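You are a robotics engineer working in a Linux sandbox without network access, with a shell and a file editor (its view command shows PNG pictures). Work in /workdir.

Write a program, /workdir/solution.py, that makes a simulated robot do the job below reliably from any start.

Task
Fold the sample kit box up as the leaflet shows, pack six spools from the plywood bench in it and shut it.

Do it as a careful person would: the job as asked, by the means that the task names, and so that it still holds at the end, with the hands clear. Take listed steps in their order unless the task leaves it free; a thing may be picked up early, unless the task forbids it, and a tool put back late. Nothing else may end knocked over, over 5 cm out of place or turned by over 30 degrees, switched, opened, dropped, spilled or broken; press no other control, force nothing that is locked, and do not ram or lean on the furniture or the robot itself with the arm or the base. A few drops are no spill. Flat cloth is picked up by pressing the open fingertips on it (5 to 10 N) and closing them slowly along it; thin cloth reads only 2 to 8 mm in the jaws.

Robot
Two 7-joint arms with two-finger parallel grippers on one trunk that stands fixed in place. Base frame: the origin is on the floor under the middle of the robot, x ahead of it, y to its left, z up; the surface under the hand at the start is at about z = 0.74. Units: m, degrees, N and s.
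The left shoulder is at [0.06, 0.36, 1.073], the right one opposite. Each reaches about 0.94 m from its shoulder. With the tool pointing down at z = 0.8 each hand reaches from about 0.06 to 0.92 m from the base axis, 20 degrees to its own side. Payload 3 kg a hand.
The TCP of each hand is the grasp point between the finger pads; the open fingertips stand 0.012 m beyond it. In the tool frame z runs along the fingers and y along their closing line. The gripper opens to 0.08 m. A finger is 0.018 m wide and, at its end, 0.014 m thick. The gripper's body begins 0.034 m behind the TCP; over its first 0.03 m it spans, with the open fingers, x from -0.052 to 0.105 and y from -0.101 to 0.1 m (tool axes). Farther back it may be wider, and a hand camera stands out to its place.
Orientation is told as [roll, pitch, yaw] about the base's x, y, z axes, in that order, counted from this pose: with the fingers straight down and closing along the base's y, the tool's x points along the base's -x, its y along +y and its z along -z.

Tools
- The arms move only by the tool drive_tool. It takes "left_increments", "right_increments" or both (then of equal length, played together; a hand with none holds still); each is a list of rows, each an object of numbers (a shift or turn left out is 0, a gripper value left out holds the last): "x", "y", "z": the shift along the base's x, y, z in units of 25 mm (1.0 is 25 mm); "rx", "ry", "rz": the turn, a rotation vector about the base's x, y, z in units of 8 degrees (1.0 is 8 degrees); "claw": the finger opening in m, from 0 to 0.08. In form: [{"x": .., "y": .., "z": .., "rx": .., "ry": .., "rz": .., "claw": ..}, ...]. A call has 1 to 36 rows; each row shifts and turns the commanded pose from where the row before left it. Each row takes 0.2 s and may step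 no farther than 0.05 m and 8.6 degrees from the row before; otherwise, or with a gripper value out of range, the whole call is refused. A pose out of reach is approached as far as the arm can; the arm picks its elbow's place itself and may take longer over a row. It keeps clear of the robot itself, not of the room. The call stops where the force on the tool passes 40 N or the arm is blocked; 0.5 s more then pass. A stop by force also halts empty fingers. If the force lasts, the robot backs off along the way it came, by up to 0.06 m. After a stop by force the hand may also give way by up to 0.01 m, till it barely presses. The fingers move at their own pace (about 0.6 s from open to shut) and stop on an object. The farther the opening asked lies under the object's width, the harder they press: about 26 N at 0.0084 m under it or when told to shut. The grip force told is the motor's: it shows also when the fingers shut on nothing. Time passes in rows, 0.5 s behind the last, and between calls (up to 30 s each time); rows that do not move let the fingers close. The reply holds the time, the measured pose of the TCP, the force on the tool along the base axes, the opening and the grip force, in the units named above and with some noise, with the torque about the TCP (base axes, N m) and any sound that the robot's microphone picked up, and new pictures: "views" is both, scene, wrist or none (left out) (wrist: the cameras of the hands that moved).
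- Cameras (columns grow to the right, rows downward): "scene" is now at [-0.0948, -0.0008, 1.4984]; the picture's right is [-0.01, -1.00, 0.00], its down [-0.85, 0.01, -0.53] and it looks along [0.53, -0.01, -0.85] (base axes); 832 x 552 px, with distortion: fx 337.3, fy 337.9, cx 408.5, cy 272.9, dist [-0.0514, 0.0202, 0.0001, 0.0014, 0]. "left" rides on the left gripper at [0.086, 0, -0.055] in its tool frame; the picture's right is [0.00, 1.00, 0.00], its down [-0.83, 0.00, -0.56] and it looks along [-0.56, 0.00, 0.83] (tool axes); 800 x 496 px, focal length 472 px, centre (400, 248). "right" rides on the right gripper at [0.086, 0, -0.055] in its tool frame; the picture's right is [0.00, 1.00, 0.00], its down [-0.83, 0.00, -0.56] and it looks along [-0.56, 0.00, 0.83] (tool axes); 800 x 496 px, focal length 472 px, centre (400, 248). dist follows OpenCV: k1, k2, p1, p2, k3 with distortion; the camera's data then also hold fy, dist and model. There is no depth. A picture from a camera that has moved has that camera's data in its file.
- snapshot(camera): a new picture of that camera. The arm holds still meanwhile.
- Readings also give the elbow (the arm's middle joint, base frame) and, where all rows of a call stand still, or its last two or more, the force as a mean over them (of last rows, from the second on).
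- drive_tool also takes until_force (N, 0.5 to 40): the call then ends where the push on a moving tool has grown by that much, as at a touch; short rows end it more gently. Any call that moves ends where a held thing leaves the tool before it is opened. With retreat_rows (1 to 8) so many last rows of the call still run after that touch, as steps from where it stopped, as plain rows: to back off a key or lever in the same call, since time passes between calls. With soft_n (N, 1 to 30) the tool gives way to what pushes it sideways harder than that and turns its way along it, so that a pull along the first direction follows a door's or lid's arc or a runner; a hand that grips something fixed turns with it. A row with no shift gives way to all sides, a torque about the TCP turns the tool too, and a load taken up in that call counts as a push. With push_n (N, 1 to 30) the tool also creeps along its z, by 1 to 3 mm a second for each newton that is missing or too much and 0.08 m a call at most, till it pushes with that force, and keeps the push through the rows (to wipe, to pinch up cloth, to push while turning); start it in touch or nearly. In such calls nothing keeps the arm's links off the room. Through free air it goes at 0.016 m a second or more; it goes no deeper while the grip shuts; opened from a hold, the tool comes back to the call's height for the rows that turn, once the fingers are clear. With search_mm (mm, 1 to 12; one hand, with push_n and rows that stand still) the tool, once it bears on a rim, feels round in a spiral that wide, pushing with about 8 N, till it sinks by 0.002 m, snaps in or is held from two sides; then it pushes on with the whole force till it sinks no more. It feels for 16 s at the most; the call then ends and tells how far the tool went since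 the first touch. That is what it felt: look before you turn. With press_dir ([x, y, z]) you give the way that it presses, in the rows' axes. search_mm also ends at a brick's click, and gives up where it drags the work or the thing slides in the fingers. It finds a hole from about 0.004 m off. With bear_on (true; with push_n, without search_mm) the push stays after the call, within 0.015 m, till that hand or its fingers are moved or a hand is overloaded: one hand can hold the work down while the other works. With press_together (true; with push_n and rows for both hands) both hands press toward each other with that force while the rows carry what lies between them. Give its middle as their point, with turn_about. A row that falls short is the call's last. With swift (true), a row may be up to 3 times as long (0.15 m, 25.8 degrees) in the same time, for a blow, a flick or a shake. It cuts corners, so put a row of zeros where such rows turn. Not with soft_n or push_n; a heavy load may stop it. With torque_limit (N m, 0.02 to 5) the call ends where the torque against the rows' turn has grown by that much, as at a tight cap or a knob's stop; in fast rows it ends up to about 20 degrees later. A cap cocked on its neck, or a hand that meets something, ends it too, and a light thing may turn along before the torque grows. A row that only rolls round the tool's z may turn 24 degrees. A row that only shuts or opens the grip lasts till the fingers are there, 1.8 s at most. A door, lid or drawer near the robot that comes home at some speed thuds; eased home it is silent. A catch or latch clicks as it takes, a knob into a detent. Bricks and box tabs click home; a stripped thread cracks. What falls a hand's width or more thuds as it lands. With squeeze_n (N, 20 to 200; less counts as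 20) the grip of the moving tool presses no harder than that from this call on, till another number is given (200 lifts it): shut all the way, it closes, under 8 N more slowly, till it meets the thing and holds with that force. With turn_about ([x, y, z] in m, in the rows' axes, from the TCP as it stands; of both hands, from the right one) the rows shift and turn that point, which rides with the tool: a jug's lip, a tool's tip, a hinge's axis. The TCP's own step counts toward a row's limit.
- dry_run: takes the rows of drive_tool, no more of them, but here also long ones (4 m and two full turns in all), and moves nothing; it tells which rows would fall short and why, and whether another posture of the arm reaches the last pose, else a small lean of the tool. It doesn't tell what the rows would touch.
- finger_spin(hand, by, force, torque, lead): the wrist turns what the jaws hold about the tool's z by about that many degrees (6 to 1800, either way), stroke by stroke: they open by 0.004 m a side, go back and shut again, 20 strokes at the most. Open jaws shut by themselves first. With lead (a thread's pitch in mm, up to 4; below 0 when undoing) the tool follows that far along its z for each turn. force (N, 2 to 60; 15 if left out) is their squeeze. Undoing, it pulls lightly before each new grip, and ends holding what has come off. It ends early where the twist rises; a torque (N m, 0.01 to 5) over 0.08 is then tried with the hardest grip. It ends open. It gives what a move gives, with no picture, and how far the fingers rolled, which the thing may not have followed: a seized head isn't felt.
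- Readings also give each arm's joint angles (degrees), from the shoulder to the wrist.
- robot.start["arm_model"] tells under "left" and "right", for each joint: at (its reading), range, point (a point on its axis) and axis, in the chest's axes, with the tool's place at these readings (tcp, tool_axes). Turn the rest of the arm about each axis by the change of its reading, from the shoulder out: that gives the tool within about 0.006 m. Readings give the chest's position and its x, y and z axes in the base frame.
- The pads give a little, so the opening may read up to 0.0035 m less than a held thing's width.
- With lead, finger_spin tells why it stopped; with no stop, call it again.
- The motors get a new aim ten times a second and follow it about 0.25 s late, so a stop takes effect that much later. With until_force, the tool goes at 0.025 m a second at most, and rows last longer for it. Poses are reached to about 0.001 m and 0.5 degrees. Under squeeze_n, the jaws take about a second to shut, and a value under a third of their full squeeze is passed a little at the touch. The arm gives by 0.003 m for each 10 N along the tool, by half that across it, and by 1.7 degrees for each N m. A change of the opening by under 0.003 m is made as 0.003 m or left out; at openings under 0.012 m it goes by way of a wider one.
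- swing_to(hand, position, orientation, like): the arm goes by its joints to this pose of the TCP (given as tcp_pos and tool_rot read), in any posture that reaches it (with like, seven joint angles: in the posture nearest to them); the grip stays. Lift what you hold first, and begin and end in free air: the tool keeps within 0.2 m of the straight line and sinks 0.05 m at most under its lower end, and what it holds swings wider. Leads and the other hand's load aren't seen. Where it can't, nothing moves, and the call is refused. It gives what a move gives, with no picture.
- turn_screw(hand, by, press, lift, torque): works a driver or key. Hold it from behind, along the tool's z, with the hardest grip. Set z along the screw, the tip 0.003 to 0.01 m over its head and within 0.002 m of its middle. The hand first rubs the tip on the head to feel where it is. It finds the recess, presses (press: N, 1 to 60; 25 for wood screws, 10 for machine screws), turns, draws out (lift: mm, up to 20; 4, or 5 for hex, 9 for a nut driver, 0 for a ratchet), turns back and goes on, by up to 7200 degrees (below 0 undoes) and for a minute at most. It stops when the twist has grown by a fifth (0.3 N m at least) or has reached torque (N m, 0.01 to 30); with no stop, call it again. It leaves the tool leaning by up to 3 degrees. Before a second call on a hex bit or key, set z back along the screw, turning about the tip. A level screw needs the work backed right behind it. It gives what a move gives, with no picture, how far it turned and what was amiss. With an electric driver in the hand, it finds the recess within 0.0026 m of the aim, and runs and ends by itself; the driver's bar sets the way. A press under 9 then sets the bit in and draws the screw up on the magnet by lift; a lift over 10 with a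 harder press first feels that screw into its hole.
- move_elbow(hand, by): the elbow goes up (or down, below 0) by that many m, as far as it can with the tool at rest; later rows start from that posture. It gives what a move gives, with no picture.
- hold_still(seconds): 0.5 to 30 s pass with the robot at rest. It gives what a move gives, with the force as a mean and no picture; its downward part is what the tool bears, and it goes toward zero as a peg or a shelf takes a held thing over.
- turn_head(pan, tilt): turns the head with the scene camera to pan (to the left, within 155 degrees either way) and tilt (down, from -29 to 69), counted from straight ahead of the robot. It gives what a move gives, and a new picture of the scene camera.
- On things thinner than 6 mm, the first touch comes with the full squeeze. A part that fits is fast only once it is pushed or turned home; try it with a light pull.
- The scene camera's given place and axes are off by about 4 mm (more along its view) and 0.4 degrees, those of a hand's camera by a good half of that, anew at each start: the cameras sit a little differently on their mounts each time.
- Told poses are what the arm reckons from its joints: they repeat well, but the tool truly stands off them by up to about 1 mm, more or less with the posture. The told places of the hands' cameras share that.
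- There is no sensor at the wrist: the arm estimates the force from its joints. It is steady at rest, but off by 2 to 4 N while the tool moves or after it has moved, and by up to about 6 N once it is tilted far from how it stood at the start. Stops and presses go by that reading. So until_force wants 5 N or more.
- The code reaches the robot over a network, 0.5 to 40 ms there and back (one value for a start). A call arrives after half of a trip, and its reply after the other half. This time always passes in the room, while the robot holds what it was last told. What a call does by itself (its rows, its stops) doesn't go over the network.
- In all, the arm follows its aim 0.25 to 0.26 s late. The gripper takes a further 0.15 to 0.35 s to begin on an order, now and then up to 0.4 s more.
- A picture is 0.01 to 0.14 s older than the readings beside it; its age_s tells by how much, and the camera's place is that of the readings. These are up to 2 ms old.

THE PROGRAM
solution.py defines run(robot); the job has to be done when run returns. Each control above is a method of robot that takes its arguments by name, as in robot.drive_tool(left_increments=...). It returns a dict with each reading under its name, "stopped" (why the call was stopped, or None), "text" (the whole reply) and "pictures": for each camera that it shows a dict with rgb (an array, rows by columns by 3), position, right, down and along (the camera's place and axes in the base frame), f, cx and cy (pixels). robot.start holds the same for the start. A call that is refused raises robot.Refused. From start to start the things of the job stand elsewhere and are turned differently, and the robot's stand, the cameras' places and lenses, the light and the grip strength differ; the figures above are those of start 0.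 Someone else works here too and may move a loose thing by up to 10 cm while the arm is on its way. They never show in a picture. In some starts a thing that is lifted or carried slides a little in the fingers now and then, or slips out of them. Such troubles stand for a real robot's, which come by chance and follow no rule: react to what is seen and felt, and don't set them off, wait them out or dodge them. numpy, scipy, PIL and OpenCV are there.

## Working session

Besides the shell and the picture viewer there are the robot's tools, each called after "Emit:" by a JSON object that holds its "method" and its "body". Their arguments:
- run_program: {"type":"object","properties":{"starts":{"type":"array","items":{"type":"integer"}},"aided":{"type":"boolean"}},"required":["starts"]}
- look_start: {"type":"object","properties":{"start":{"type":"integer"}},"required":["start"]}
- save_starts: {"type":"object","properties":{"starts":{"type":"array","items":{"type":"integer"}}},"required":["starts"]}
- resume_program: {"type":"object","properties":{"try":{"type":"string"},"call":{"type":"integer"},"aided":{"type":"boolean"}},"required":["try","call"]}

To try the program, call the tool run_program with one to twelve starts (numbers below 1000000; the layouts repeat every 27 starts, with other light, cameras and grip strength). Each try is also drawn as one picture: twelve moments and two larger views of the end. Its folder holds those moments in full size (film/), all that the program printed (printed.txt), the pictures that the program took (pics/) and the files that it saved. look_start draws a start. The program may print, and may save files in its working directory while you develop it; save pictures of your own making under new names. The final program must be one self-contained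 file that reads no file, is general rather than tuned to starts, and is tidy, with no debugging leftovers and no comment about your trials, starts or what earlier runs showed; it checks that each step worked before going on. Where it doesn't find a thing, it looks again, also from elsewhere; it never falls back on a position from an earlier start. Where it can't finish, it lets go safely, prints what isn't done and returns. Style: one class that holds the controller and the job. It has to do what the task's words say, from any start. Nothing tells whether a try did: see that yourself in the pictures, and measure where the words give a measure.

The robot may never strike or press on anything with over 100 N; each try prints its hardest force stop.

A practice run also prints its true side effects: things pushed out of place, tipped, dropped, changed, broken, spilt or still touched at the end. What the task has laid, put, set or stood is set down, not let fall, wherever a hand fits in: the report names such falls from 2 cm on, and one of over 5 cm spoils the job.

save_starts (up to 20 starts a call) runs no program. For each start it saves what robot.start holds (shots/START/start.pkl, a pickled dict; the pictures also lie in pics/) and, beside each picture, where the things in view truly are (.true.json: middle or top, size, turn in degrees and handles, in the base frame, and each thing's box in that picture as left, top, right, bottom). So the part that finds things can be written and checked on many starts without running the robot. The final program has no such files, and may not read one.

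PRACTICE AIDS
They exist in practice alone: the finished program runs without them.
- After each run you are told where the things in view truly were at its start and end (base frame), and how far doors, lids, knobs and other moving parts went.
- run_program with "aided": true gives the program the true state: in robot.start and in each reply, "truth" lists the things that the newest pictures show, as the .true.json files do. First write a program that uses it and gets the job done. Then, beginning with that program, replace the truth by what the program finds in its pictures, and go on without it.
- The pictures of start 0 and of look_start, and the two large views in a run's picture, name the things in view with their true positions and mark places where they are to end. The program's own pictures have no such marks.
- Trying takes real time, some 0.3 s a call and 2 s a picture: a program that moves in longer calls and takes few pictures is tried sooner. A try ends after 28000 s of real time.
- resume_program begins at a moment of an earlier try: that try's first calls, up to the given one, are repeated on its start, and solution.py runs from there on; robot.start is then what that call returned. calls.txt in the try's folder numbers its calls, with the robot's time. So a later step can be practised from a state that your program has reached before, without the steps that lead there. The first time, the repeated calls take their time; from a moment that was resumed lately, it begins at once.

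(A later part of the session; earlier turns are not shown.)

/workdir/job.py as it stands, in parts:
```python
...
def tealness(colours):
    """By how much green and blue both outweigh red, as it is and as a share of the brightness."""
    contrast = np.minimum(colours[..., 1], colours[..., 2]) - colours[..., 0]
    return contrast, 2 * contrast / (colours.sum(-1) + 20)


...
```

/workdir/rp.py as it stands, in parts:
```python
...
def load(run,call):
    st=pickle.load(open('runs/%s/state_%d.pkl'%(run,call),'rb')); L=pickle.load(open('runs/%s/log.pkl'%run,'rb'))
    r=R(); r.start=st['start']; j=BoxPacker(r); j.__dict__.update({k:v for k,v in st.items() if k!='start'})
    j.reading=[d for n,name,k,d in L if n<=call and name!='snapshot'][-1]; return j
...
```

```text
start 221: the program ran to its end; ended at 856 s after 470 calls; force stops 3, the hardest at 40 N; side effects: none; picture: runs/063_start221/film.png
truly, at the start (base frame, m): sample kit box middle [0.418, 0.0, 0.741], turned -70.0 degrees; spool middle [0.502, -0.192, 0.752], turned 44.0 degrees; sample kit box inside top [0.42, 0.0, 0.743], turned -70.0 degrees; spool middle [0.331, -0.187, 0.752], turned 3.0 degrees; spool middle [0.509, 0.251, 0.752], turned -78.0 degrees; spool middle [0.419, 0.307, 0.752], turned -28.0 degrees; spool middle [0.409, -0.194, 0.752], turned 4.0 degrees; spool middle [0.349, 0.224, 0.752], turned -112.0 degrees; sample kit box right side middle [0.458, -0.109, 0.741], turned to 0.0 degrees (shut 90.0, open 0.0); sample kit box left lid wing middle [0.556, 0.162, 0.741], turned to 0.0 degrees (shut 90.0, open 0.0); sample kit box right back ear middle [0.545, -0.077, 0.741], turned to 0.0 degrees (shut 90.0, open 0.0); sample kit box right front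 ear middle [0.368, -0.141, 0.741], turned to -0.0 degrees (shut 90.0, open 0.0); sample kit box left back ear middle [0.466, 0.14, 0.741], turned to 0.0 degrees (shut 90.0, open 0.0); sample kit box right lid wing middle [0.627, -0.037, 0.741], turned to 0.0 degrees (shut 90.0, open 0.0); sample kit box left side middle [0.379, 0.108, 0.741], turned to 0.0 degrees (shut 90.0, open 0.0); sample kit box back wall middle [0.506, 0.031, 0.741], turned to -0.0 degrees (shut 90.0, open 0.0)
truly, at the end (base frame, m): sample kit box middle [0.417, 0.006, 0.741], turned -71.0 degrees; sample kit box inside top [0.419, 0.007, 0.743], turned -71.0 degrees; sample kit box right side middle [0.448, -0.083, 0.763], turned to 89.6 degrees (shut 90.0, open 0.0); sample kit box left back ear middle [0.459, 0.094, 0.763], turned to 89.3 degrees (shut 90.0, open 0.0); sample kit box right lid wing middle [0.45, -0.075, 0.765], turned to 95.6 degrees (shut 90.0, open 0.0); sample kit box left lid wing middle [0.394, 0.09, 0.765], turned to 97.8 degrees (shut 90.0, open 0.0); sample kit box left side middle [0.387, 0.095, 0.763], turned to 89.6 degrees (shut 90.0, open 0.0); sample kit box back wall middle [0.486, 0.03, 0.763], turned to 87.3 degrees (shut 90.0, open 0.0); sample kit box wall top middle [0.352, -0.016, 0.785], turned to 88.0 degrees (shut 90.0, open 0.0); sample kit box lid middle [0.424, 0.008, 0.782], turned to 95.3 degrees (shut 90.0, open 0.0); sample kit box inner wall middle [0.356, -0.015, 0.764], turned to 91.0 degrees (shut 90.0, open 0.0); sample kit box lid flap middle [0.36, -0.013, 0.761], turned to 84.3 degrees (shut 90.0, open 0.0); sample kit box front wall middle [0.349, -0.017, 0.763], turned to 89.3 degrees (shut 90.0, open 0.0)
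truly, parts that move: sample kit box right side turns from 90 (shut) to 0 (open) degrees: 0 at the start, 0 to 147.3 on the way, 89.6 at the end; sample kit box left lid wing turns from 90 (shut) to 0 (open) degrees: 0 at the start, 0 to 167.7 on the way, 97.8 at the end; sample kit box right back ear turns from 90 (shut) to 0 (open) degrees: 0 at the start, -14.4 to 149 on the way, 89.3 at the end; sample kit box right front ear turns from 90 (shut) to 0 (open) degrees: -0 at the start, -31.2 to 149.6 on the way, 89.5 at the end; sample kit box left back ear turns from 90 (shut) to 0 (open) degrees: 0 at the start, -17.1 to 149.7 on the way, 89.3 at the end; sample kit box right lid wing turns from 90 (shut) to 0 (open) degrees: 0 at the start, 0 to 167.2 on the way, 95.6 at the end; sample kit box left side turns from 90 (shut) to 0 (open) degrees: 0 at the start, 0 to 148.4 on the way, 89.6 at the end; sample kit box back wall turns from 90 (shut) to 0 (open) degrees: -0 at the start, -0.2 to 90.6 on the way, 87.3 at the end
rolling the front in: stopped in row 1 (right hand): the force on the tool passed its limit at 40 N (the readings are from after the stop); the commanded pose is now the measured one
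The box is folded, packed and shut.

start 222: the program ran to its end; ended at 776 s after 433 calls; force stops 0; side effects: none; picture: runs/063_start222/film.png
truly, at the start (base frame, m): sample kit box middle [0.375, 0.012, 0.741], turned -75.0 degrees; spool middle [0.268, 0.187, 0.752], turned -70.0 degrees; sample kit box inside top [0.376, 0.012, 0.743], turned -75.0 degrees; spool middle [0.361, 0.208, 0.752], turned -94.0 degrees; spool middle [0.519, -0.243, 0.752], turned 64.0 degrees; spool middle [0.441, -0.331, 0.752], turned 44.0 degrees; spool middle [0.443, 0.193, 0.752], turned -44.0 degrees; spool middle [0.265, -0.224, 0.752], turned -49.0 degrees; sample kit box left lid wing middle [0.525, 0.161, 0.741], turned to 0.0 degrees (shut 90.0, open 0.0); sample kit box left back ear middle [0.435, 0.147, 0.741], turned to 0.0 degrees (shut 90.0, open 0.0); sample kit box lid middle [0.55, 0.058, 0.741], turned to 0.0 degrees (shut 90.0, open 0.0); sample kit box back wall middle [0.465, 0.036, 0.741], turned to -0.0 degrees (shut 90.0, open 0.0); sample kit box left side middle [0.345, 0.123, 0.741], turned to 0.0 degrees (shut 90.0, open 0.0); sample kit box lid flap middle [0.631, 0.08, 0.741], turned to 0.0 degrees (shut 90.0, open 0.0); sample kit box right lid wing middle [0.58, -0.043, 0.741], turned to 0.0 degrees (shut 90.0, open 0.0); box leaflet middle [0.789, -0.03, 0.873], turned -90.0 degrees
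truly, at the end (base frame, m): sample kit box middle [0.37, 0.006, 0.741], turned -73.0 degrees; sample kit box inside top [0.371, 0.007, 0.743], turned -73.0 degrees; sample kit box left back ear middle [0.414, 0.093, 0.763], turned to 89.4 degrees (shut 90.0, open 0.0); sample kit box right side middle [0.398, -0.083, 0.763], turned to 89.5 degrees (shut 90.0, open 0.0); sample kit box right lid wing middle [0.4, -0.075, 0.765], turned to 98.5 degrees (shut 90.0, open 0.0); sample kit box left lid wing middle [0.348, 0.092, 0.765], turned to 94.0 degrees (shut 90.0, open 0.0); sample kit box left side middle [0.342, 0.096, 0.763], turned to 89.9 degrees (shut 90.0, open 0.0); sample kit box back wall middle [0.439, 0.028, 0.763], turned to 88.3 degrees (shut 90.0, open 0.0); sample kit box lid middle [0.376, 0.008, 0.781], turned to 94.4 degrees (shut 90.0, open 0.0); sample kit box wall top middle [0.304, -0.014, 0.784], turned to 92.0 degrees (shut 90.0, open 0.0); sample kit box inner wall middle [0.308, -0.013, 0.763], turned to 87.1 degrees (shut 90.0, open 0.0); sample kit box lid flap middle [0.312, -0.012, 0.761], turned to 85.3 degrees (shut 90.0, open 0.0); sample kit box front wall middle [0.301, -0.015, 0.763], turned to 89.3 degrees (shut 90.0, open 0.0); box leaflet middle [0.789, -0.03, 0.873], turned -90.0 degrees
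truly, parts that move: sample kit box left lid wing turns from 90 (shut) to 0 (open) degrees: 0 at the start, 0 to 172 on the way, 94 at the end; sample kit box left back ear turns from 90 (shut) to 0 (open) degrees: 0 at the start, -36.5 to 149.2 on the way, 89.4 at the end; sample kit box lid turns from 90 (shut) to 0 (open) degrees: 0 at the start, -0.3 to 94.4 on the way, 94.4 at the end; sample kit box back wall turns from 90 (shut) to 0 (open) degrees: -0 at the start, -1.2 to 90.6 on the way, 88.3 at the end; sample kit box left side turns from 90 (shut) to 0 (open) degrees: 0 at the start, 0 to 148.5 on the way, 89.9 at the end; sample kit box lid flap turns from 90 (shut) to 0 (open) degrees: 0 at the start, 0 to 111.3 on the way, 85.3 at the end; sample kit box right lid wing turns from 90 (shut) to 0 (open) degrees: 0 at the start, 0 to 168.2 on the way, 98.5 at the end; sample kit box right side turns from 90 (shut) to 0 (open) degrees: 0 at the start, 0 to 146.6 on the way, 89.5 at the end
The box is folded, packed and shut.

start 223: the program ran to its end; ended at 762 s after 409 calls; force stops 0; side effects: none; picture: runs/063_start223/film.png
truly, at the start (base frame, m): sample kit box middle [0.576, 0.013, 0.741], turned -85.0 degrees; spool middle [0.598, -0.302, 0.752], turned 30.0 degrees; sample kit box inside top [0.578, 0.013, 0.743], turned -85.0 degrees; spool middle [0.505, -0.229, 0.752], turned -19.0 degrees; spool middle [0.631, -0.2, 0.752], turned 38.0 degrees; spool middle [0.501, 0.255, 0.752], turned -96.0 degrees; spool middle [0.667, 0.229, 0.752], turned -35.0 degrees; spool middle [0.643, 0.309, 0.752], turned -46.0 degrees; sample kit box right side middle [0.585, -0.103, 0.741], turned to 0.0 degrees (shut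 90.0, open 0.0); sample kit box right front ear middle [0.49, -0.11, 0.741], turned to -0.0 degrees (shut 90.0, open 0.0); sample kit box left side middle [0.566, 0.128, 0.741], turned to 0.0 degrees (shut 90.0, open 0.0); sample kit box left back ear middle [0.659, 0.135, 0.741], turned to 0.0 degrees (shut 90.0, open 0.0); sample kit box right back ear middle [0.678, -0.095, 0.741], turned to 0.0 degrees (shut 90.0, open 0.0); sample kit box left front ear middle [0.471, 0.12, 0.741], turned to -0.0 degrees (shut 90.0, open 0.0); sample kit box left lid wing middle [0.751, 0.133, 0.741], turned to 0.0 degrees (shut 90.0, open 0.0); sample kit box front wall middle [0.483, 0.005, 0.741], turned to -0.0 degrees (shut 90.0, open 0.0)
truly, at the end (base frame, m): sample kit box middle [0.569, 0.009, 0.741], turned -85.0 degrees; sample kit box left side middle [0.561, 0.103, 0.763], turned to 89.6 degrees (shut 90.0, open 0.0); sample kit box left lid wing middle [0.566, 0.099, 0.766], turned to 91.3 degrees (shut 90.0, open 0.0); sample kit box right side middle [0.578, -0.084, 0.763], turned to 89.6 degrees (shut 90.0, open 0.0); sample kit box right lid wing middle [0.582, -0.08, 0.766], turned to 89.2 degrees (shut 90.0, open 0.0); sample kit box lid middle [0.576, 0.01, 0.782], turned to 95.0 degrees (shut 90.0, open 0.0); sample kit box wall top middle [0.501, 0.003, 0.785], turned to 81.1 degrees (shut 90.0, open 0.0); sample kit box back wall middle [0.642, 0.016, 0.763], turned to 87.2 degrees (shut 90.0, open 0.0); sample kit box inner wall middle [0.505, 0.003, 0.764], turned to 97.9 degrees (shut 90.0, open 0.0); sample kit box lid flap middle [0.509, 0.004, 0.762], turned to 84.6 degrees (shut 90.0, open 0.0); sample kit box front wall middle [0.498, 0.003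, 0.763], turned to 89.4 degrees (shut 90.0, open 0.0)
truly, parts that move: sample kit box right side turns from 90 (shut) to 0 (open) degrees: 0 at the start, 0 to 145.8 on the way, 89.6 at the end; sample kit box right front ear turns from 90 (shut) to 0 (open) degrees: -0 at the start, -27.4 to 150.1 on the way, 89.5 at the end; sample kit box left side turns from 90 (shut) to 0 (open) degrees: 0 at the start, 0 to 146.8 on the way, 89.6 at the end; sample kit box left back ear turns from 90 (shut) to 0 (open) degrees: 0 at the start, -13.4 to 149.5 on the way, 89.4 at the end; sample kit box right back ear turns from 90 (shut) to 0 (open) degrees: 0 at the start, -11.9 to 149.5 on the way, 89.4 at the end; sample kit box left front ear turns from 90 (shut) to 0 (open) degrees: -0 at the start, -29.2 to 149.6 on the way, 89.5 at the end; sample kit box left lid wing turns from 90 (shut) to 0 (open) degrees: 0 at the start, -0.2 to 157.9 on the way, 91.3 at the end; sample kit box front wall turns from 90 (shut) to 0 (open) degrees: -0 at the start, -0 to 91 on the way, 89.4 at the end
The box is folded, packed and shut.

start 224: the program ran to its end; ended at 807 s after 459 calls; force stops 2, the hardest at 40 N; side effects: none; picture: runs/063_start224/film.png
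truly, at the start (base frame, m): sample kit box middle [0.466, -0.116, 0.741], turned -97.0 degrees; spool middle [0.432, -0.277, 0.752], turned 12.0 degrees; sample kit box inside top [0.467, -0.117, 0.743], turned -97.0 degrees; spool middle [0.558, 0.121, 0.752], turned -32.0 degrees; spool middle [0.525, -0.395, 0.752], turned 46.0 degrees; spool middle [0.611, 0.196, 0.752], turned -104.0 degrees; spool middle [0.516, -0.3, 0.752], turned 41.0 degrees; spool middle [0.332, 0.14, 0.752], turned -60.0 degrees; sample kit box right side middle [0.451, -0.231, 0.741], turned to 0.0 degrees (shut 90.0, open 0.0); sample kit box right back ear middle [0.543, -0.243, 0.741], turned to 0.0 degrees (shut 90.0, open 0.0); sample kit box right front ear middle [0.356, -0.219, 0.741], turned to -0.0 degrees (shut 90.0, open 0.0); sample kit box left back ear middle [0.572, -0.014, 0.741], turned to 0.0 degrees (shut 90.0, open 0.0); sample kit box back wall middle [0.558, -0.128, 0.741], turned to -0.0 degrees (shut 90.0, open 0.0); sample kit box left side middle [0.48, -0.002, 0.741], turned to 0.0 degrees (shut 90.0, open 0.0); sample kit box right lid wing middle [0.634, -0.245, 0.741], turned to 0.0 degrees (shut 90.0, open 0.0); sample kit box front wall middle [0.373, -0.104, 0.741], turned to -0.0 degrees (shut 90.0, open 0.0)
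truly, at the end (base frame, m): sample kit box middle [0.465, -0.115, 0.741], turned -101.0 degrees; sample kit box inside top [0.466, -0.116, 0.743], turned -101.0 degrees; sample kit box left side middle [0.482, -0.023, 0.763], turned to 89.5 degrees (shut 90.0, open 0.0); sample kit box right side middle [0.447, -0.208, 0.763], turned to 89.7 degrees (shut 90.0, open 0.0); sample kit box right lid wing middle [0.453, -0.203, 0.766], turned to 94.7 degrees (shut 90.0, open 0.0); sample kit box left lid wing middle [0.486, -0.03, 0.766], turned to 94.7 degrees (shut 90.0, open 0.0); sample kit box wall top middle [0.397, -0.102, 0.785], turned to 88.6 degrees (shut 90.0, open 0.0); sample kit box lid middle [0.471, -0.117, 0.782], turned to 94.8 degrees (shut 90.0, open 0.0); sample kit box back wall middle [0.536, -0.129, 0.763], turned to 87.3 degrees (shut 90.0, open 0.0); sample kit box inner wall middle [0.401, -0.103, 0.764], turned to 90.5 degrees (shut 90.0, open 0.0); sample kit box lid flap middle [0.405, -0.104, 0.762], turned to 84.8 degrees (shut 90.0, open 0.0); sample kit box front wall middle [0.394, -0.102, 0.763], turned to 89.3 degrees (shut 90.0, open 0.0)
truly, parts that move: sample kit box right side turns from 90 (shut) to 0 (open) degrees: 0 at the start, 0 to 149.4 on the way, 89.7 at the end; sample kit box right back ear turns from 90 (shut) to 0 (open) degrees: 0 at the start, -19.2 to 150.5 on the way, 89.4 at the end; sample kit box right front ear turns from 90 (shut) to 0 (open) degrees: -0 at the start, -40.8 to 149.4 on the way, 89.5 at the end; sample kit box left back ear turns from 90 (shut) to 0 (open) degrees: 0 at the start, -12.8 to 149.3 on the way, 89.3 at the end; sample kit box back wall turns from 90 (shut) to 0 (open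) degrees: -0 at the start, -0.1 to 90.6 on the way, 87.3 at the end; sample kit box left side turns from 90 (shut) to 0 (open) degrees: 0 at the start, 0 to 146.5 on the way, 89.5 at the end; sample kit box right lid wing turns from 90 (shut) to 0 (open) degrees: 0 at the start, 0 to 172 on the way, 94.7 at the end; sample kit box front wall turns from 90 (shut) to 0 (open) degrees: -0 at the start, -0 to 90.9 on the way, 89.3 at the end
The box is folded, packed and shut.

start 225: the program ran to its end; ended at 834 s after 477 calls; force stops 4, the hardest at 40 N; side effects: none; picture: runs/063_start225/film.png
truly, at the start (base frame, m): sample kit box middle [0.446, -0.106, 0.741], turned -87.0 degrees; spool middle [0.459, -0.312, 0.752], turned 70.0 degrees; sample kit box inside top [0.448, -0.105, 0.743], turned -87.0 degrees; spool middle [0.385, 0.148, 0.752], turned -99.0 degrees; spool middle [0.352, -0.283, 0.752], turned -38.0 degrees; spool middle [0.339, -0.371, 0.752], turned 16.0 degrees; spool middle [0.309, 0.127, 0.752], turned -68.0 degrees; spool middle [0.507, 0.129, 0.752], turned -32.0 degrees; sample kit box left lid wing middle [0.624, 0.009, 0.741], turned to 0.0 degrees (shut 90.0, open 0.0); sample kit box left back ear middle [0.533, 0.014, 0.741], turned to 0.0 degrees (shut 90.0, open 0.0); sample kit box left side middle [0.44, 0.01, 0.741], turned to 0.0 degrees (shut 90.0, open 0.0); sample kit box lid middle [0.627, -0.097, 0.741], turned to 0.0 degrees (shut 90.0, open 0.0); sample kit box back wall middle [0.539, -0.101, 0.741], turned to -0.0 degrees (shut 90.0, open 0.0); box leaflet middle [0.83, -0.073, 0.873], turned -91.0 degrees; sample kit box right back ear middle [0.544, -0.216, 0.741], turned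 to 0.0 degrees (shut 90.0, open 0.0); sample kit box lid flap middle [0.71, -0.093, 0.741], turned to 0.0 degrees (shut 90.0, open 0.0)
truly, at the end (base frame, m): sample kit box middle [0.44, -0.111, 0.741], turned -88.0 degrees; sample kit box inside top [0.442, -0.111, 0.743], turned -88.0 degrees; sample kit box right side middle [0.444, -0.205, 0.763], turned to 89.6 degrees (shut 90.0, open 0.0); sample kit box left side middle [0.436, -0.017, 0.763], turned to 89.6 degrees (shut 90.0, open 0.0); sample kit box left lid wing middle [0.442, -0.022, 0.766], turned to 90.5 degrees (shut 90.0, open 0.0); sample kit box right lid wing middle [0.449, -0.2, 0.766], turned to 92.8 degrees (shut 90.0, open 0.0); sample kit box lid middle [0.447, -0.111, 0.782], turned to 95.1 degrees (shut 90.0, open 0.0); sample kit box wall top middle [0.372, -0.114, 0.785], turned to 89.1 degrees (shut 90.0, open 0.0); sample kit box back wall middle [0.513, -0.108, 0.763], turned to 87.2 degrees (shut 90.0, open 0.0); sample kit box lid flap middle [0.38, -0.114, 0.762], turned to 84.5 degrees (shut 90.0, open 0.0); sample kit box inner wall middle [0.376, -0.114, 0.764], turned to 89.9 degrees (shut 90.0, open 0.0); sample kit box front wall middle [0.368, -0.114, 0.763], turned to 89.3 degrees (shut 90.0, open 0.0); box leaflet middle [0.834, -0.073, 0.873], turned -90.0 degrees
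truly, parts that move: sample kit box left lid wing turns from 90 (shut) to 0 (open) degrees: 0 at the start, 0 to 160 on the way, 90.5 at the end; sample kit box left back ear turns from 90 (shut) to 0 (open) degrees: 0 at the start, -19.2 to 149.4 on the way, 89.3 at the end; sample kit box left side turns from 90 (shut) to 0 (open) degrees: 0 at the start, 0 to 149.3 on the way, 89.6 at the end; sample kit box lid turns from 90 (shut) to 0 (open) degrees: 0 at the start, -1.7 to 95.1 on the way, 95.1 at the end; sample kit box back wall turns from 90 (shut) to 0 (open) degrees: -0 at the start, -0.6 to 90.6 on the way, 87.2 at the end; sample kit box right back ear turns from 90 (shut) to 0 (open) degrees: 0 at the start, -16.2 to 149.4 on the way, 89.3 at the end; sample kit box lid flap turns from 90 (shut) to 0 (open) degrees: 0 at the start, 0 to 112.3 on the way, 84.5 at the end; sample kit box right side turns from 90 (shut) to 0 (open) degrees: 0 at the start, 0 to 148.1 on the way, 89.6 at the end
folding the right side: the card's edge was not felt
The box is folded, packed and shut.

start 226: the program ran to its end; ended at 778 s after 436 calls; force stops 1, the hardest at 40 N; side effects: none; picture: runs/063_start226/film.png
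truly, at the start (base frame, m): sample kit box middle [0.421, -0.043, 0.741], turned -98.0 degrees; spool middle [0.414, -0.298, 0.752], turned 62.0 degrees; sample kit box inside top [0.423, -0.043, 0.743], turned -98.0 degrees; spool middle [0.343, 0.151, 0.752], turned -67.0 degrees; spool middle [0.285, -0.249, 0.752], turned -32.0 degrees; spool middle [0.453, 0.137, 0.752], turned -75.0 degrees; spool middle [0.348, -0.398, 0.752], turned 5.0 degrees; spool middle [0.44, 0.22, 0.752], turned -93.0 degrees; sample kit box left lid wing middle [0.619, 0.035, 0.741], turned to 0.0 degrees (shut 90.0, open 0.0); sample kit box left back ear middle [0.53, 0.058, 0.741], turned to 0.0 degrees (shut 90.0, open 0.0); sample kit box left side middle [0.438, 0.072, 0.741], turned to 0.0 degrees (shut 90.0, open 0.0); sample kit box lid middle [0.601, -0.069, 0.741], turned to 0.0 degrees (shut 90.0, open 0.0); sample kit box back wall middle [0.514, -0.056, 0.741], turned to -0.0 degrees (shut 90.0, open 0.0); sample kit box lid flap middle [0.683, -0.082, 0.741], turned to 0.0 degrees (shut 90.0, open 0.0); sample kit box right lid wing middle [0.588, -0.174, 0.741], turned to 0.0 degrees (shut 90.0, open 0.0); box leaflet middle [0.839, -0.08, 0.873], turned -90.0 degrees
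truly, at the end (base frame, m): sample kit box middle [0.436, -0.044, 0.741], turned -98.0 degrees; sample kit box inside top [0.438, -0.045, 0.743], turned -98.0 degrees; sample kit box left side middle [0.449, 0.049, 0.763], turned to 89.6 degrees (shut 90.0, open 0.0); sample kit box left lid wing middle [0.453, 0.043, 0.765], turned to 93.9 degrees (shut 90.0, open 0.0); sample kit box right side middle [0.423, -0.138, 0.763], turned to 89.6 degrees (shut 90.0, open 0.0); sample kit box right lid wing middle [0.429, -0.132, 0.765], turned to 95.9 degrees (shut 90.0, open 0.0); sample kit box lid middle [0.443, -0.045, 0.781], turned to 95.3 degrees (shut 90.0, open 0.0); sample kit box back wall middle [0.508, -0.054, 0.763], turned to 87.3 degrees (shut 90.0, open 0.0); sample kit box wall top middle [0.368, -0.035, 0.785], turned to 89.4 degrees (shut 90.0, open 0.0); sample kit box inner wall middle [0.372, -0.035, 0.763], turned to 89.7 degrees (shut 90.0, open 0.0); sample kit box lid flap middle [0.376, -0.036, 0.761], turned to 84.2 degrees (shut 90.0, open 0.0); sample kit box front wall middle [0.365, -0.034, 0.763], turned to 89.3 degrees (shut 90.0, open 0.0)
truly, parts that move: sample kit box left lid wing turns from 90 (shut) to 0 (open) degrees: 0 at the start, 0 to 160.7 on the way, 93.9 at the end; sample kit box left back ear turns from 90 (shut) to 0 (open) degrees: 0 at the start, -29.3 to 149 on the way, 89.3 at the end; sample kit box left side turns from 90 (shut) to 0 (open) degrees: 0 at the start, 0 to 146.9 on the way, 89.6 at the end; sample kit box lid turns from 90 (shut) to 0 (open) degrees: 0 at the start, -0.4 to 95.3 on the way, 95.3 at the end; sample kit box back wall turns from 90 (shut) to 0 (open) degrees: -0 at the start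, -0.5 to 90.6 on the way, 87.3 at the end; sample kit box lid flap turns from 90 (shut) to 0 (open) degrees: 0 at the start, 0 to 112 on the way, 84.2 at the end; sample kit box right lid wing turns from 90 (shut) to 0 (open) degrees: 0 at the start, 0 to 163.8 on the way, 95.9 at the end; sample kit box right back ear turns from 90 (shut) to 0 (open) degrees: 0 at the start, -17.8 to 148.9 on the way, 89.3 at the end
The box is folded, packed and shut.
```

```bash
cd /workdir; mkdir -p tmp/good063; cp -r src solution.py job.py tmp/good063/; cat tmp/last.py; ls runs/063_start26; ls runs/063_start26/pics | tail -14; ls runs/063_start26/film; tail -5 runs/063_start26/calls.txt
```

```text
import sys,re,pickle,cv2,numpy as np
from pv import *
I=[]
for run in sys.argv[1:]:
    txt=open('runs/%s/log.txt'%run).read()
    c=int(re.search(r'== shutting the lid \(call (\d+)',txt)[1])
    P=pics(run)[0]
    n=max(k for k in P if k<=c and P[k][1]=='scene')
    st=pickle.load(open('runs/%s/state_%d.pkl'%(run,c),'rb'))
    j,im=picture(P[n][0]); im=im[...,::-1]
    p=st['box'][:3]/1000+(0,0,.03)-np.array(j['position']); x=j['cx']+j['f']*(p@j['right'])/(p@j['along']); y=j['cy']+j['f']*(p@j['down'])/(p@j['along'])
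    x,y=int(x),int(y); im=cv2.resize(im[y-55:y+45,x-65:x+65],(390,300),interpolation=cv2.INTER_CUBIC); cv2.putText(im,run,(3,14),0,0.5,(0,255,255)); I.append(im)
I+=[I[0]*0]*(-len(I)%4)
cv2.imwrite('tmp/a.png',np.vstack([np.hstack(I[i:i+4]) for i in range(0,len(I),4)]))
calls.txt
film
film.png
pics
printed.txt
solution.py
441_right.json
441_right.png
445_scene.json
445_scene.png
446_left.json
446_left.png
447_right.json
447_right.png
467_scene.json
467_scene.png
468_left.json
468_left.png
469_right.json
469_right.png
00_0s.png
01_42s.png
02_81s.png
03_132s.png
04_197s.png
05_287s.png
06_414s.png
07_480s.png
08_560s.png
09_633s.png
10_732s.png
11_789s.png
428 787.7 s swing_to
429 788.9 s drive_tool
430 788.9 s snapshot
431 789.0 s snapshot
432 789.0 s snapshot
```

```bash
cd /workdir; cat > tmp/fin.py <<'EOF'
import sys,os,json,cv2,numpy as np
sys.path.insert(0,'/workdir')
import job
I=[];E=[]
def crop(run,f):
    j=json.load(open('runs/%s/pics/%s.json'%(run,f[:-4]))); im=cv2.imread('runs/%s/pics/%s'%(run,f))
    rgb=im[...,::-1].astype(np.float32); t=job.tealness(cv2.GaussianBlur(rgb,(0,0),1))[1]
    return im,t
for run in sys.argv[1:]:
    fs=sorted(f for f in os.listdir('runs/%s/pics'%run) if f.endswith('scene.png'))
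    im,t=crop(run,fs[-1])
    m=(t>0.17).astype(np.uint8); m[:150]=0
    n,l,s,c=cv2.connectedComponentsWithStats(m); k=1+s[1:,4].argmax(); x,y=map(int,c[k])
    for L,f in((I,fs[-3]),(E,fs[-1])):
        im=cv2.imread('runs/%s/pics/%s'%(run,f))
        im=cv2.resize(im[y-55:y+45,x-65:x+65],(390,300),interpolation=cv2.INTER_CUBIC); cv2.putText(im,run,(3,14),0,0.5,(0,255,255)); L.append(im)
for L,name in((I,'a'),(E,'b')):
    L+=[L[0]*0]*(-len(L)%4)
    cv2.imwrite('tmp/%s.png'%name,np.vstack([np.hstack(L[i:i+4]) for i in range(0,len(L),4)]))
EOF
python3 tmp/fin.py $(ls runs | grep ^063)
```

```text
(no output)
```

View /workdir/tmp/a.png

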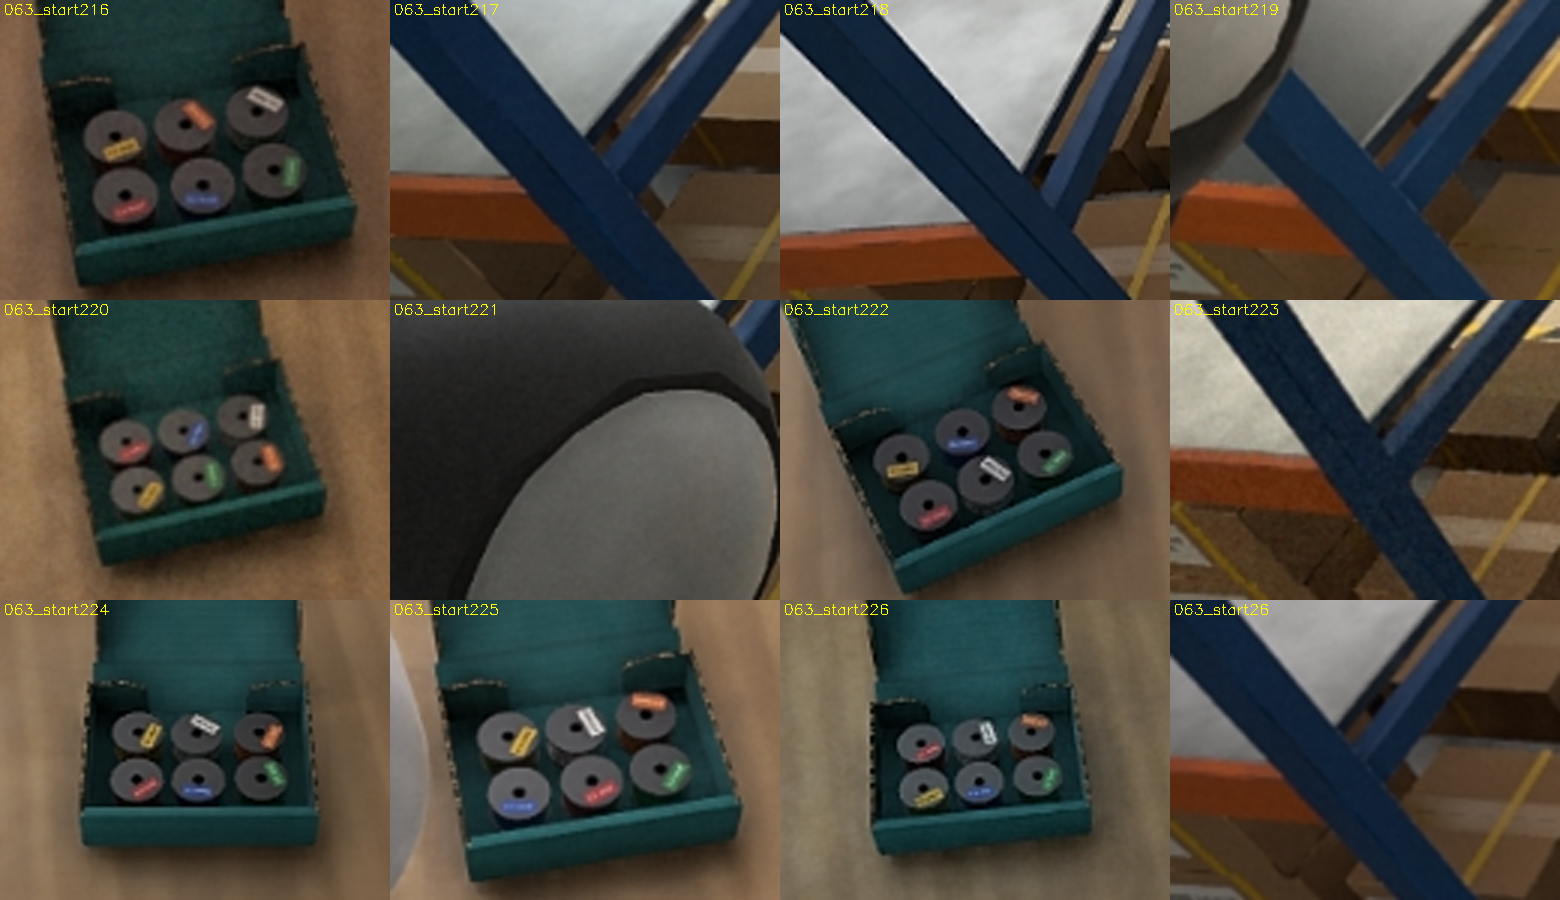

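```bash
cd /workdir; sed -i 's/m\[:150\]=0/m[:100]=0; m[:,:270]=0; m[:,600:]=0/' tmp/fin.py; python3 tmp/fin.py $(ls runs | grep ^063)
```

```text
(no output)
```

View /workdir/tmp/a.png

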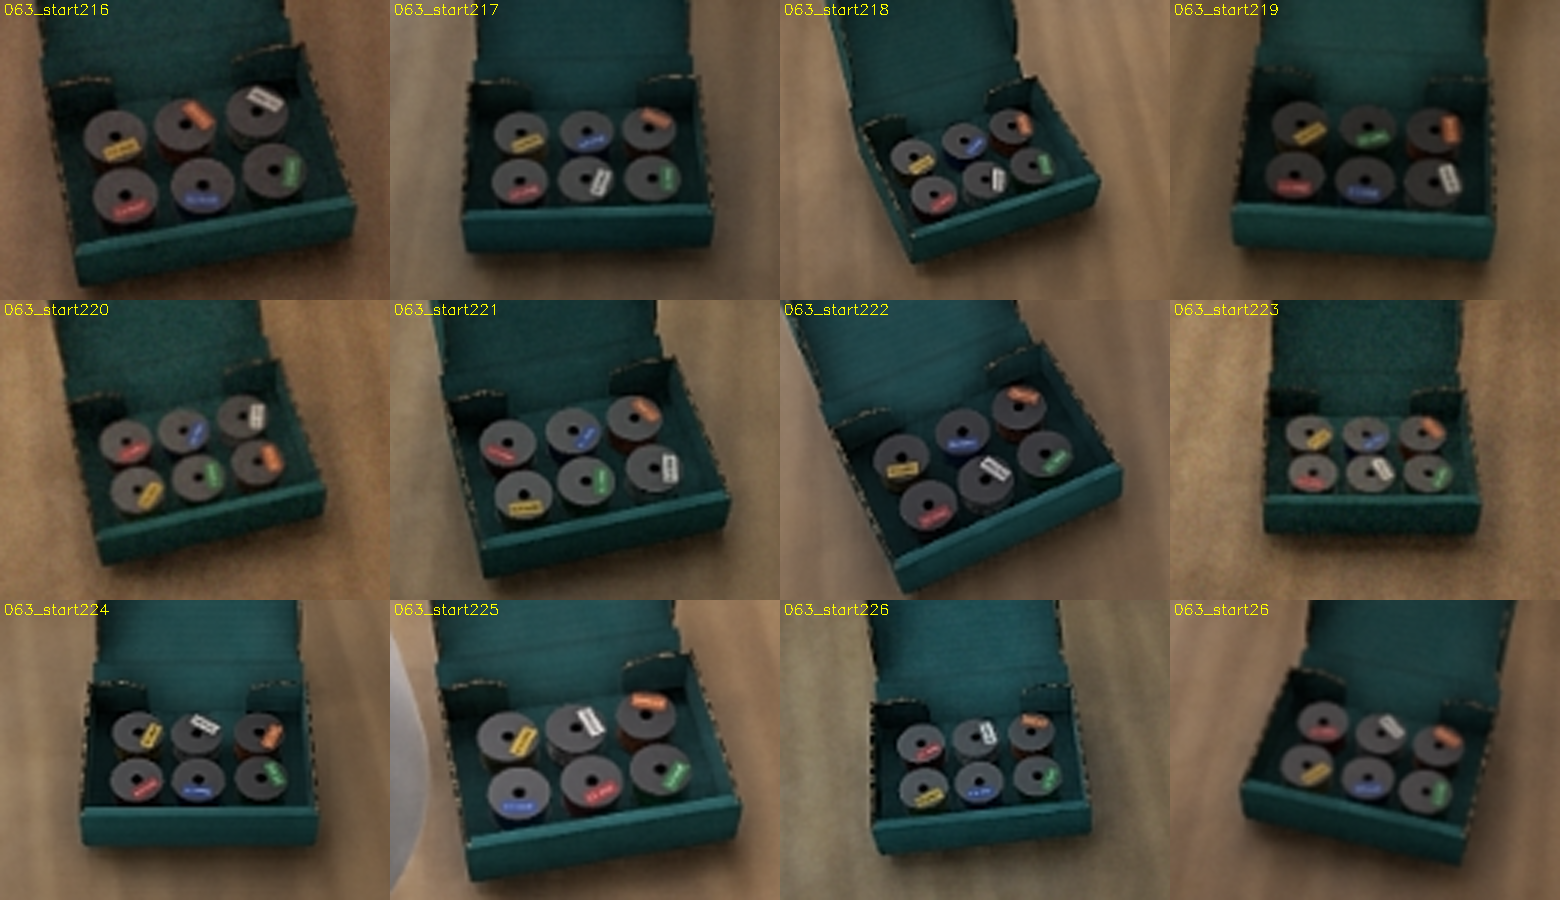

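View /workdir/tmp/b.png

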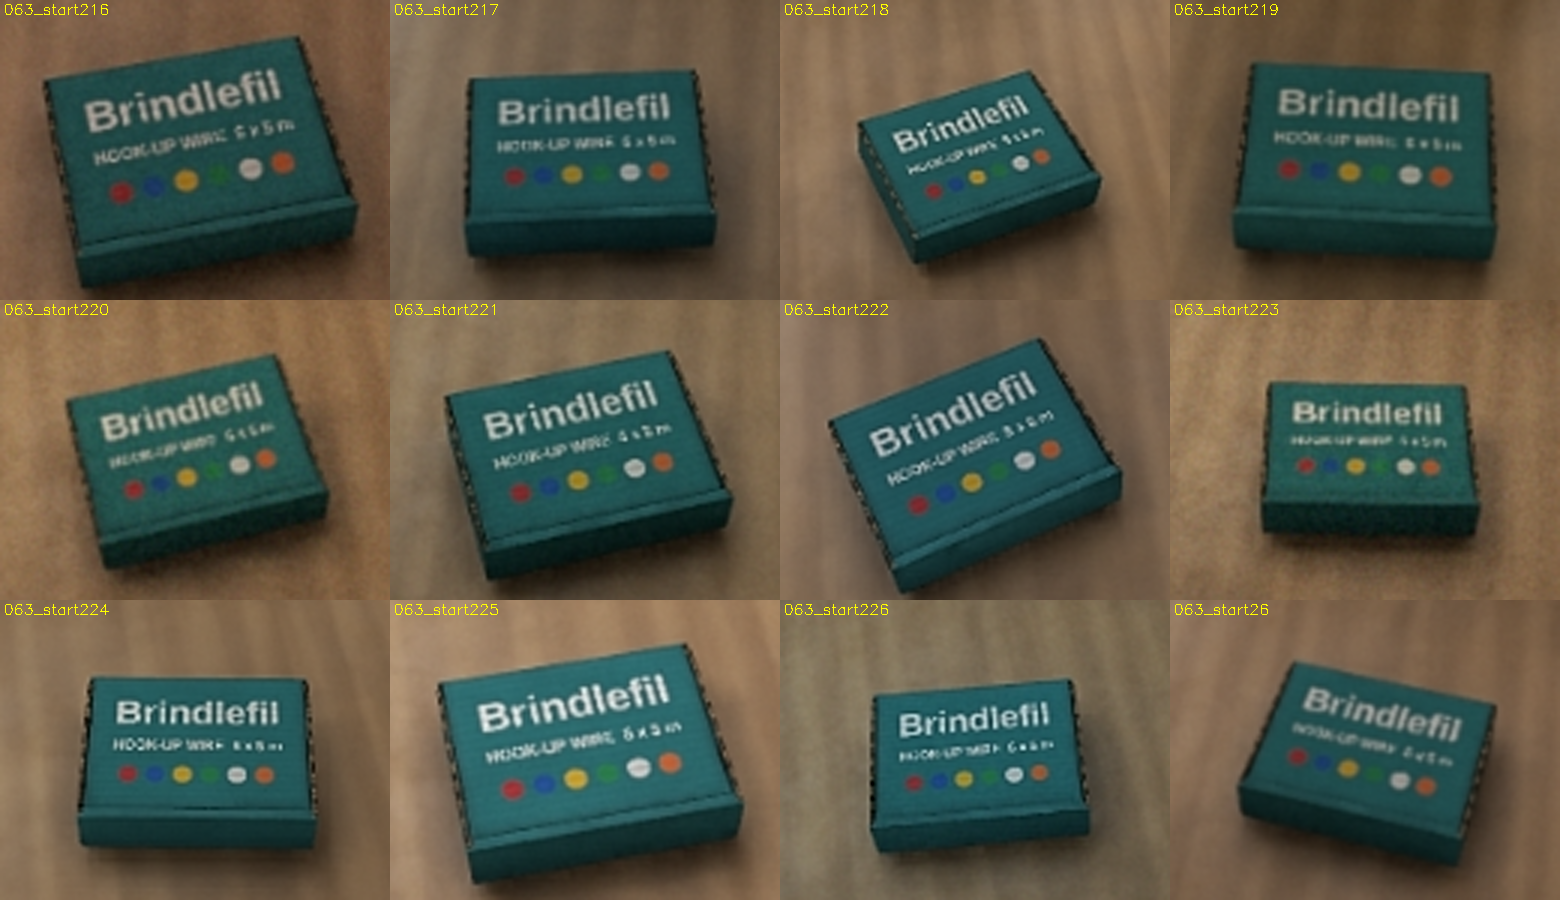

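```bash
cd /workdir; cat runs/063_start220/printed.txt; ls runs/063_start220/pics | grep png | tail -40 | tr '\n' ' '; echo; sed -n '395,440p' runs/063_start220/calls.txt | tr '\n' ';'
```

```text
While carrying a spool: stopped in row 4 (left hand): the held thing left the tool; the commanded pose is now the measured one
packing spool 1: the spool has slipped out of the grip
packing spool 4: a pose was out of reach
packing spool 6: the spool is not in the grip
The box is folded, packed and shut.
356_left.png 357_right.png 361_right.png 366_right.png 374_scene.png 375_left.png 376_right.png 383_left.png 388_left.png 397_scene.png 398_left.png 399_right.png 409_scene.png 410_left.png 411_right.png 415_left.png 420_left.png 429_scene.png 430_left.png 431_right.png 435_left.png 440_left.png 449_scene.png 450_left.png 451_right.png 455_left.png 464_scene.png 465_left.png 466_right.png 470_left.png 475_left.png 483_scene.png 484_left.png 485_right.png 489_scene.png 490_left.png 491_right.png 511_scene.png 512_left.png 513_right.png 
395 731.8 s swing_to;396 736.7 s drive_tool;397 736.7 s snapshot;398 737.9 s drive_tool;399 739.7 s drive_tool;400 741.4 s drive_tool;401 743.7 s drive_tool;402 743.7 s snapshot;403 745.8 s drive_tool;404 748.6 s drive_tool;405 751.5 s drive_tool;406 753.8 s drive_tool;407 756.1 s swing_to;408 757.8 s swing_to;409 759.0 s drive_tool;410 759.0 s snapshot;411 759.1 s snapshot;412 759.1 s snapshot;413 765.3 s swing_to;414 767.0 s swing_to;415 768.4 s drive_tool;416 768.4 s snapshot;417 769.5 s drive_tool;418 771.2 s drive_tool;419 772.7 s drive_tool;420 776.5 s drive_tool;421 778.0 s drive_tool;422 780.3 s swing_to;423 782.0 s swing_to;424 783.2 s drive_tool;425 783.2 s snapshot;426 783.3 s snapshot;427 783.4 s snapshot;428 789.2 s swing_to;429 790.9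 s swing_to;430 792.4 s drive_tool;431 792.5 s snapshot;432 793.6 s drive_tool;433 795.3 s drive_tool;434 797.0 s drive_tool;435 800.7 s drive_tool;436 800.7 s snapshot;437 803.0 s drive_tool;438 805.8 s drive_tool;439 808.7 s drive_tool;440 810.6 s drive_tool;
```

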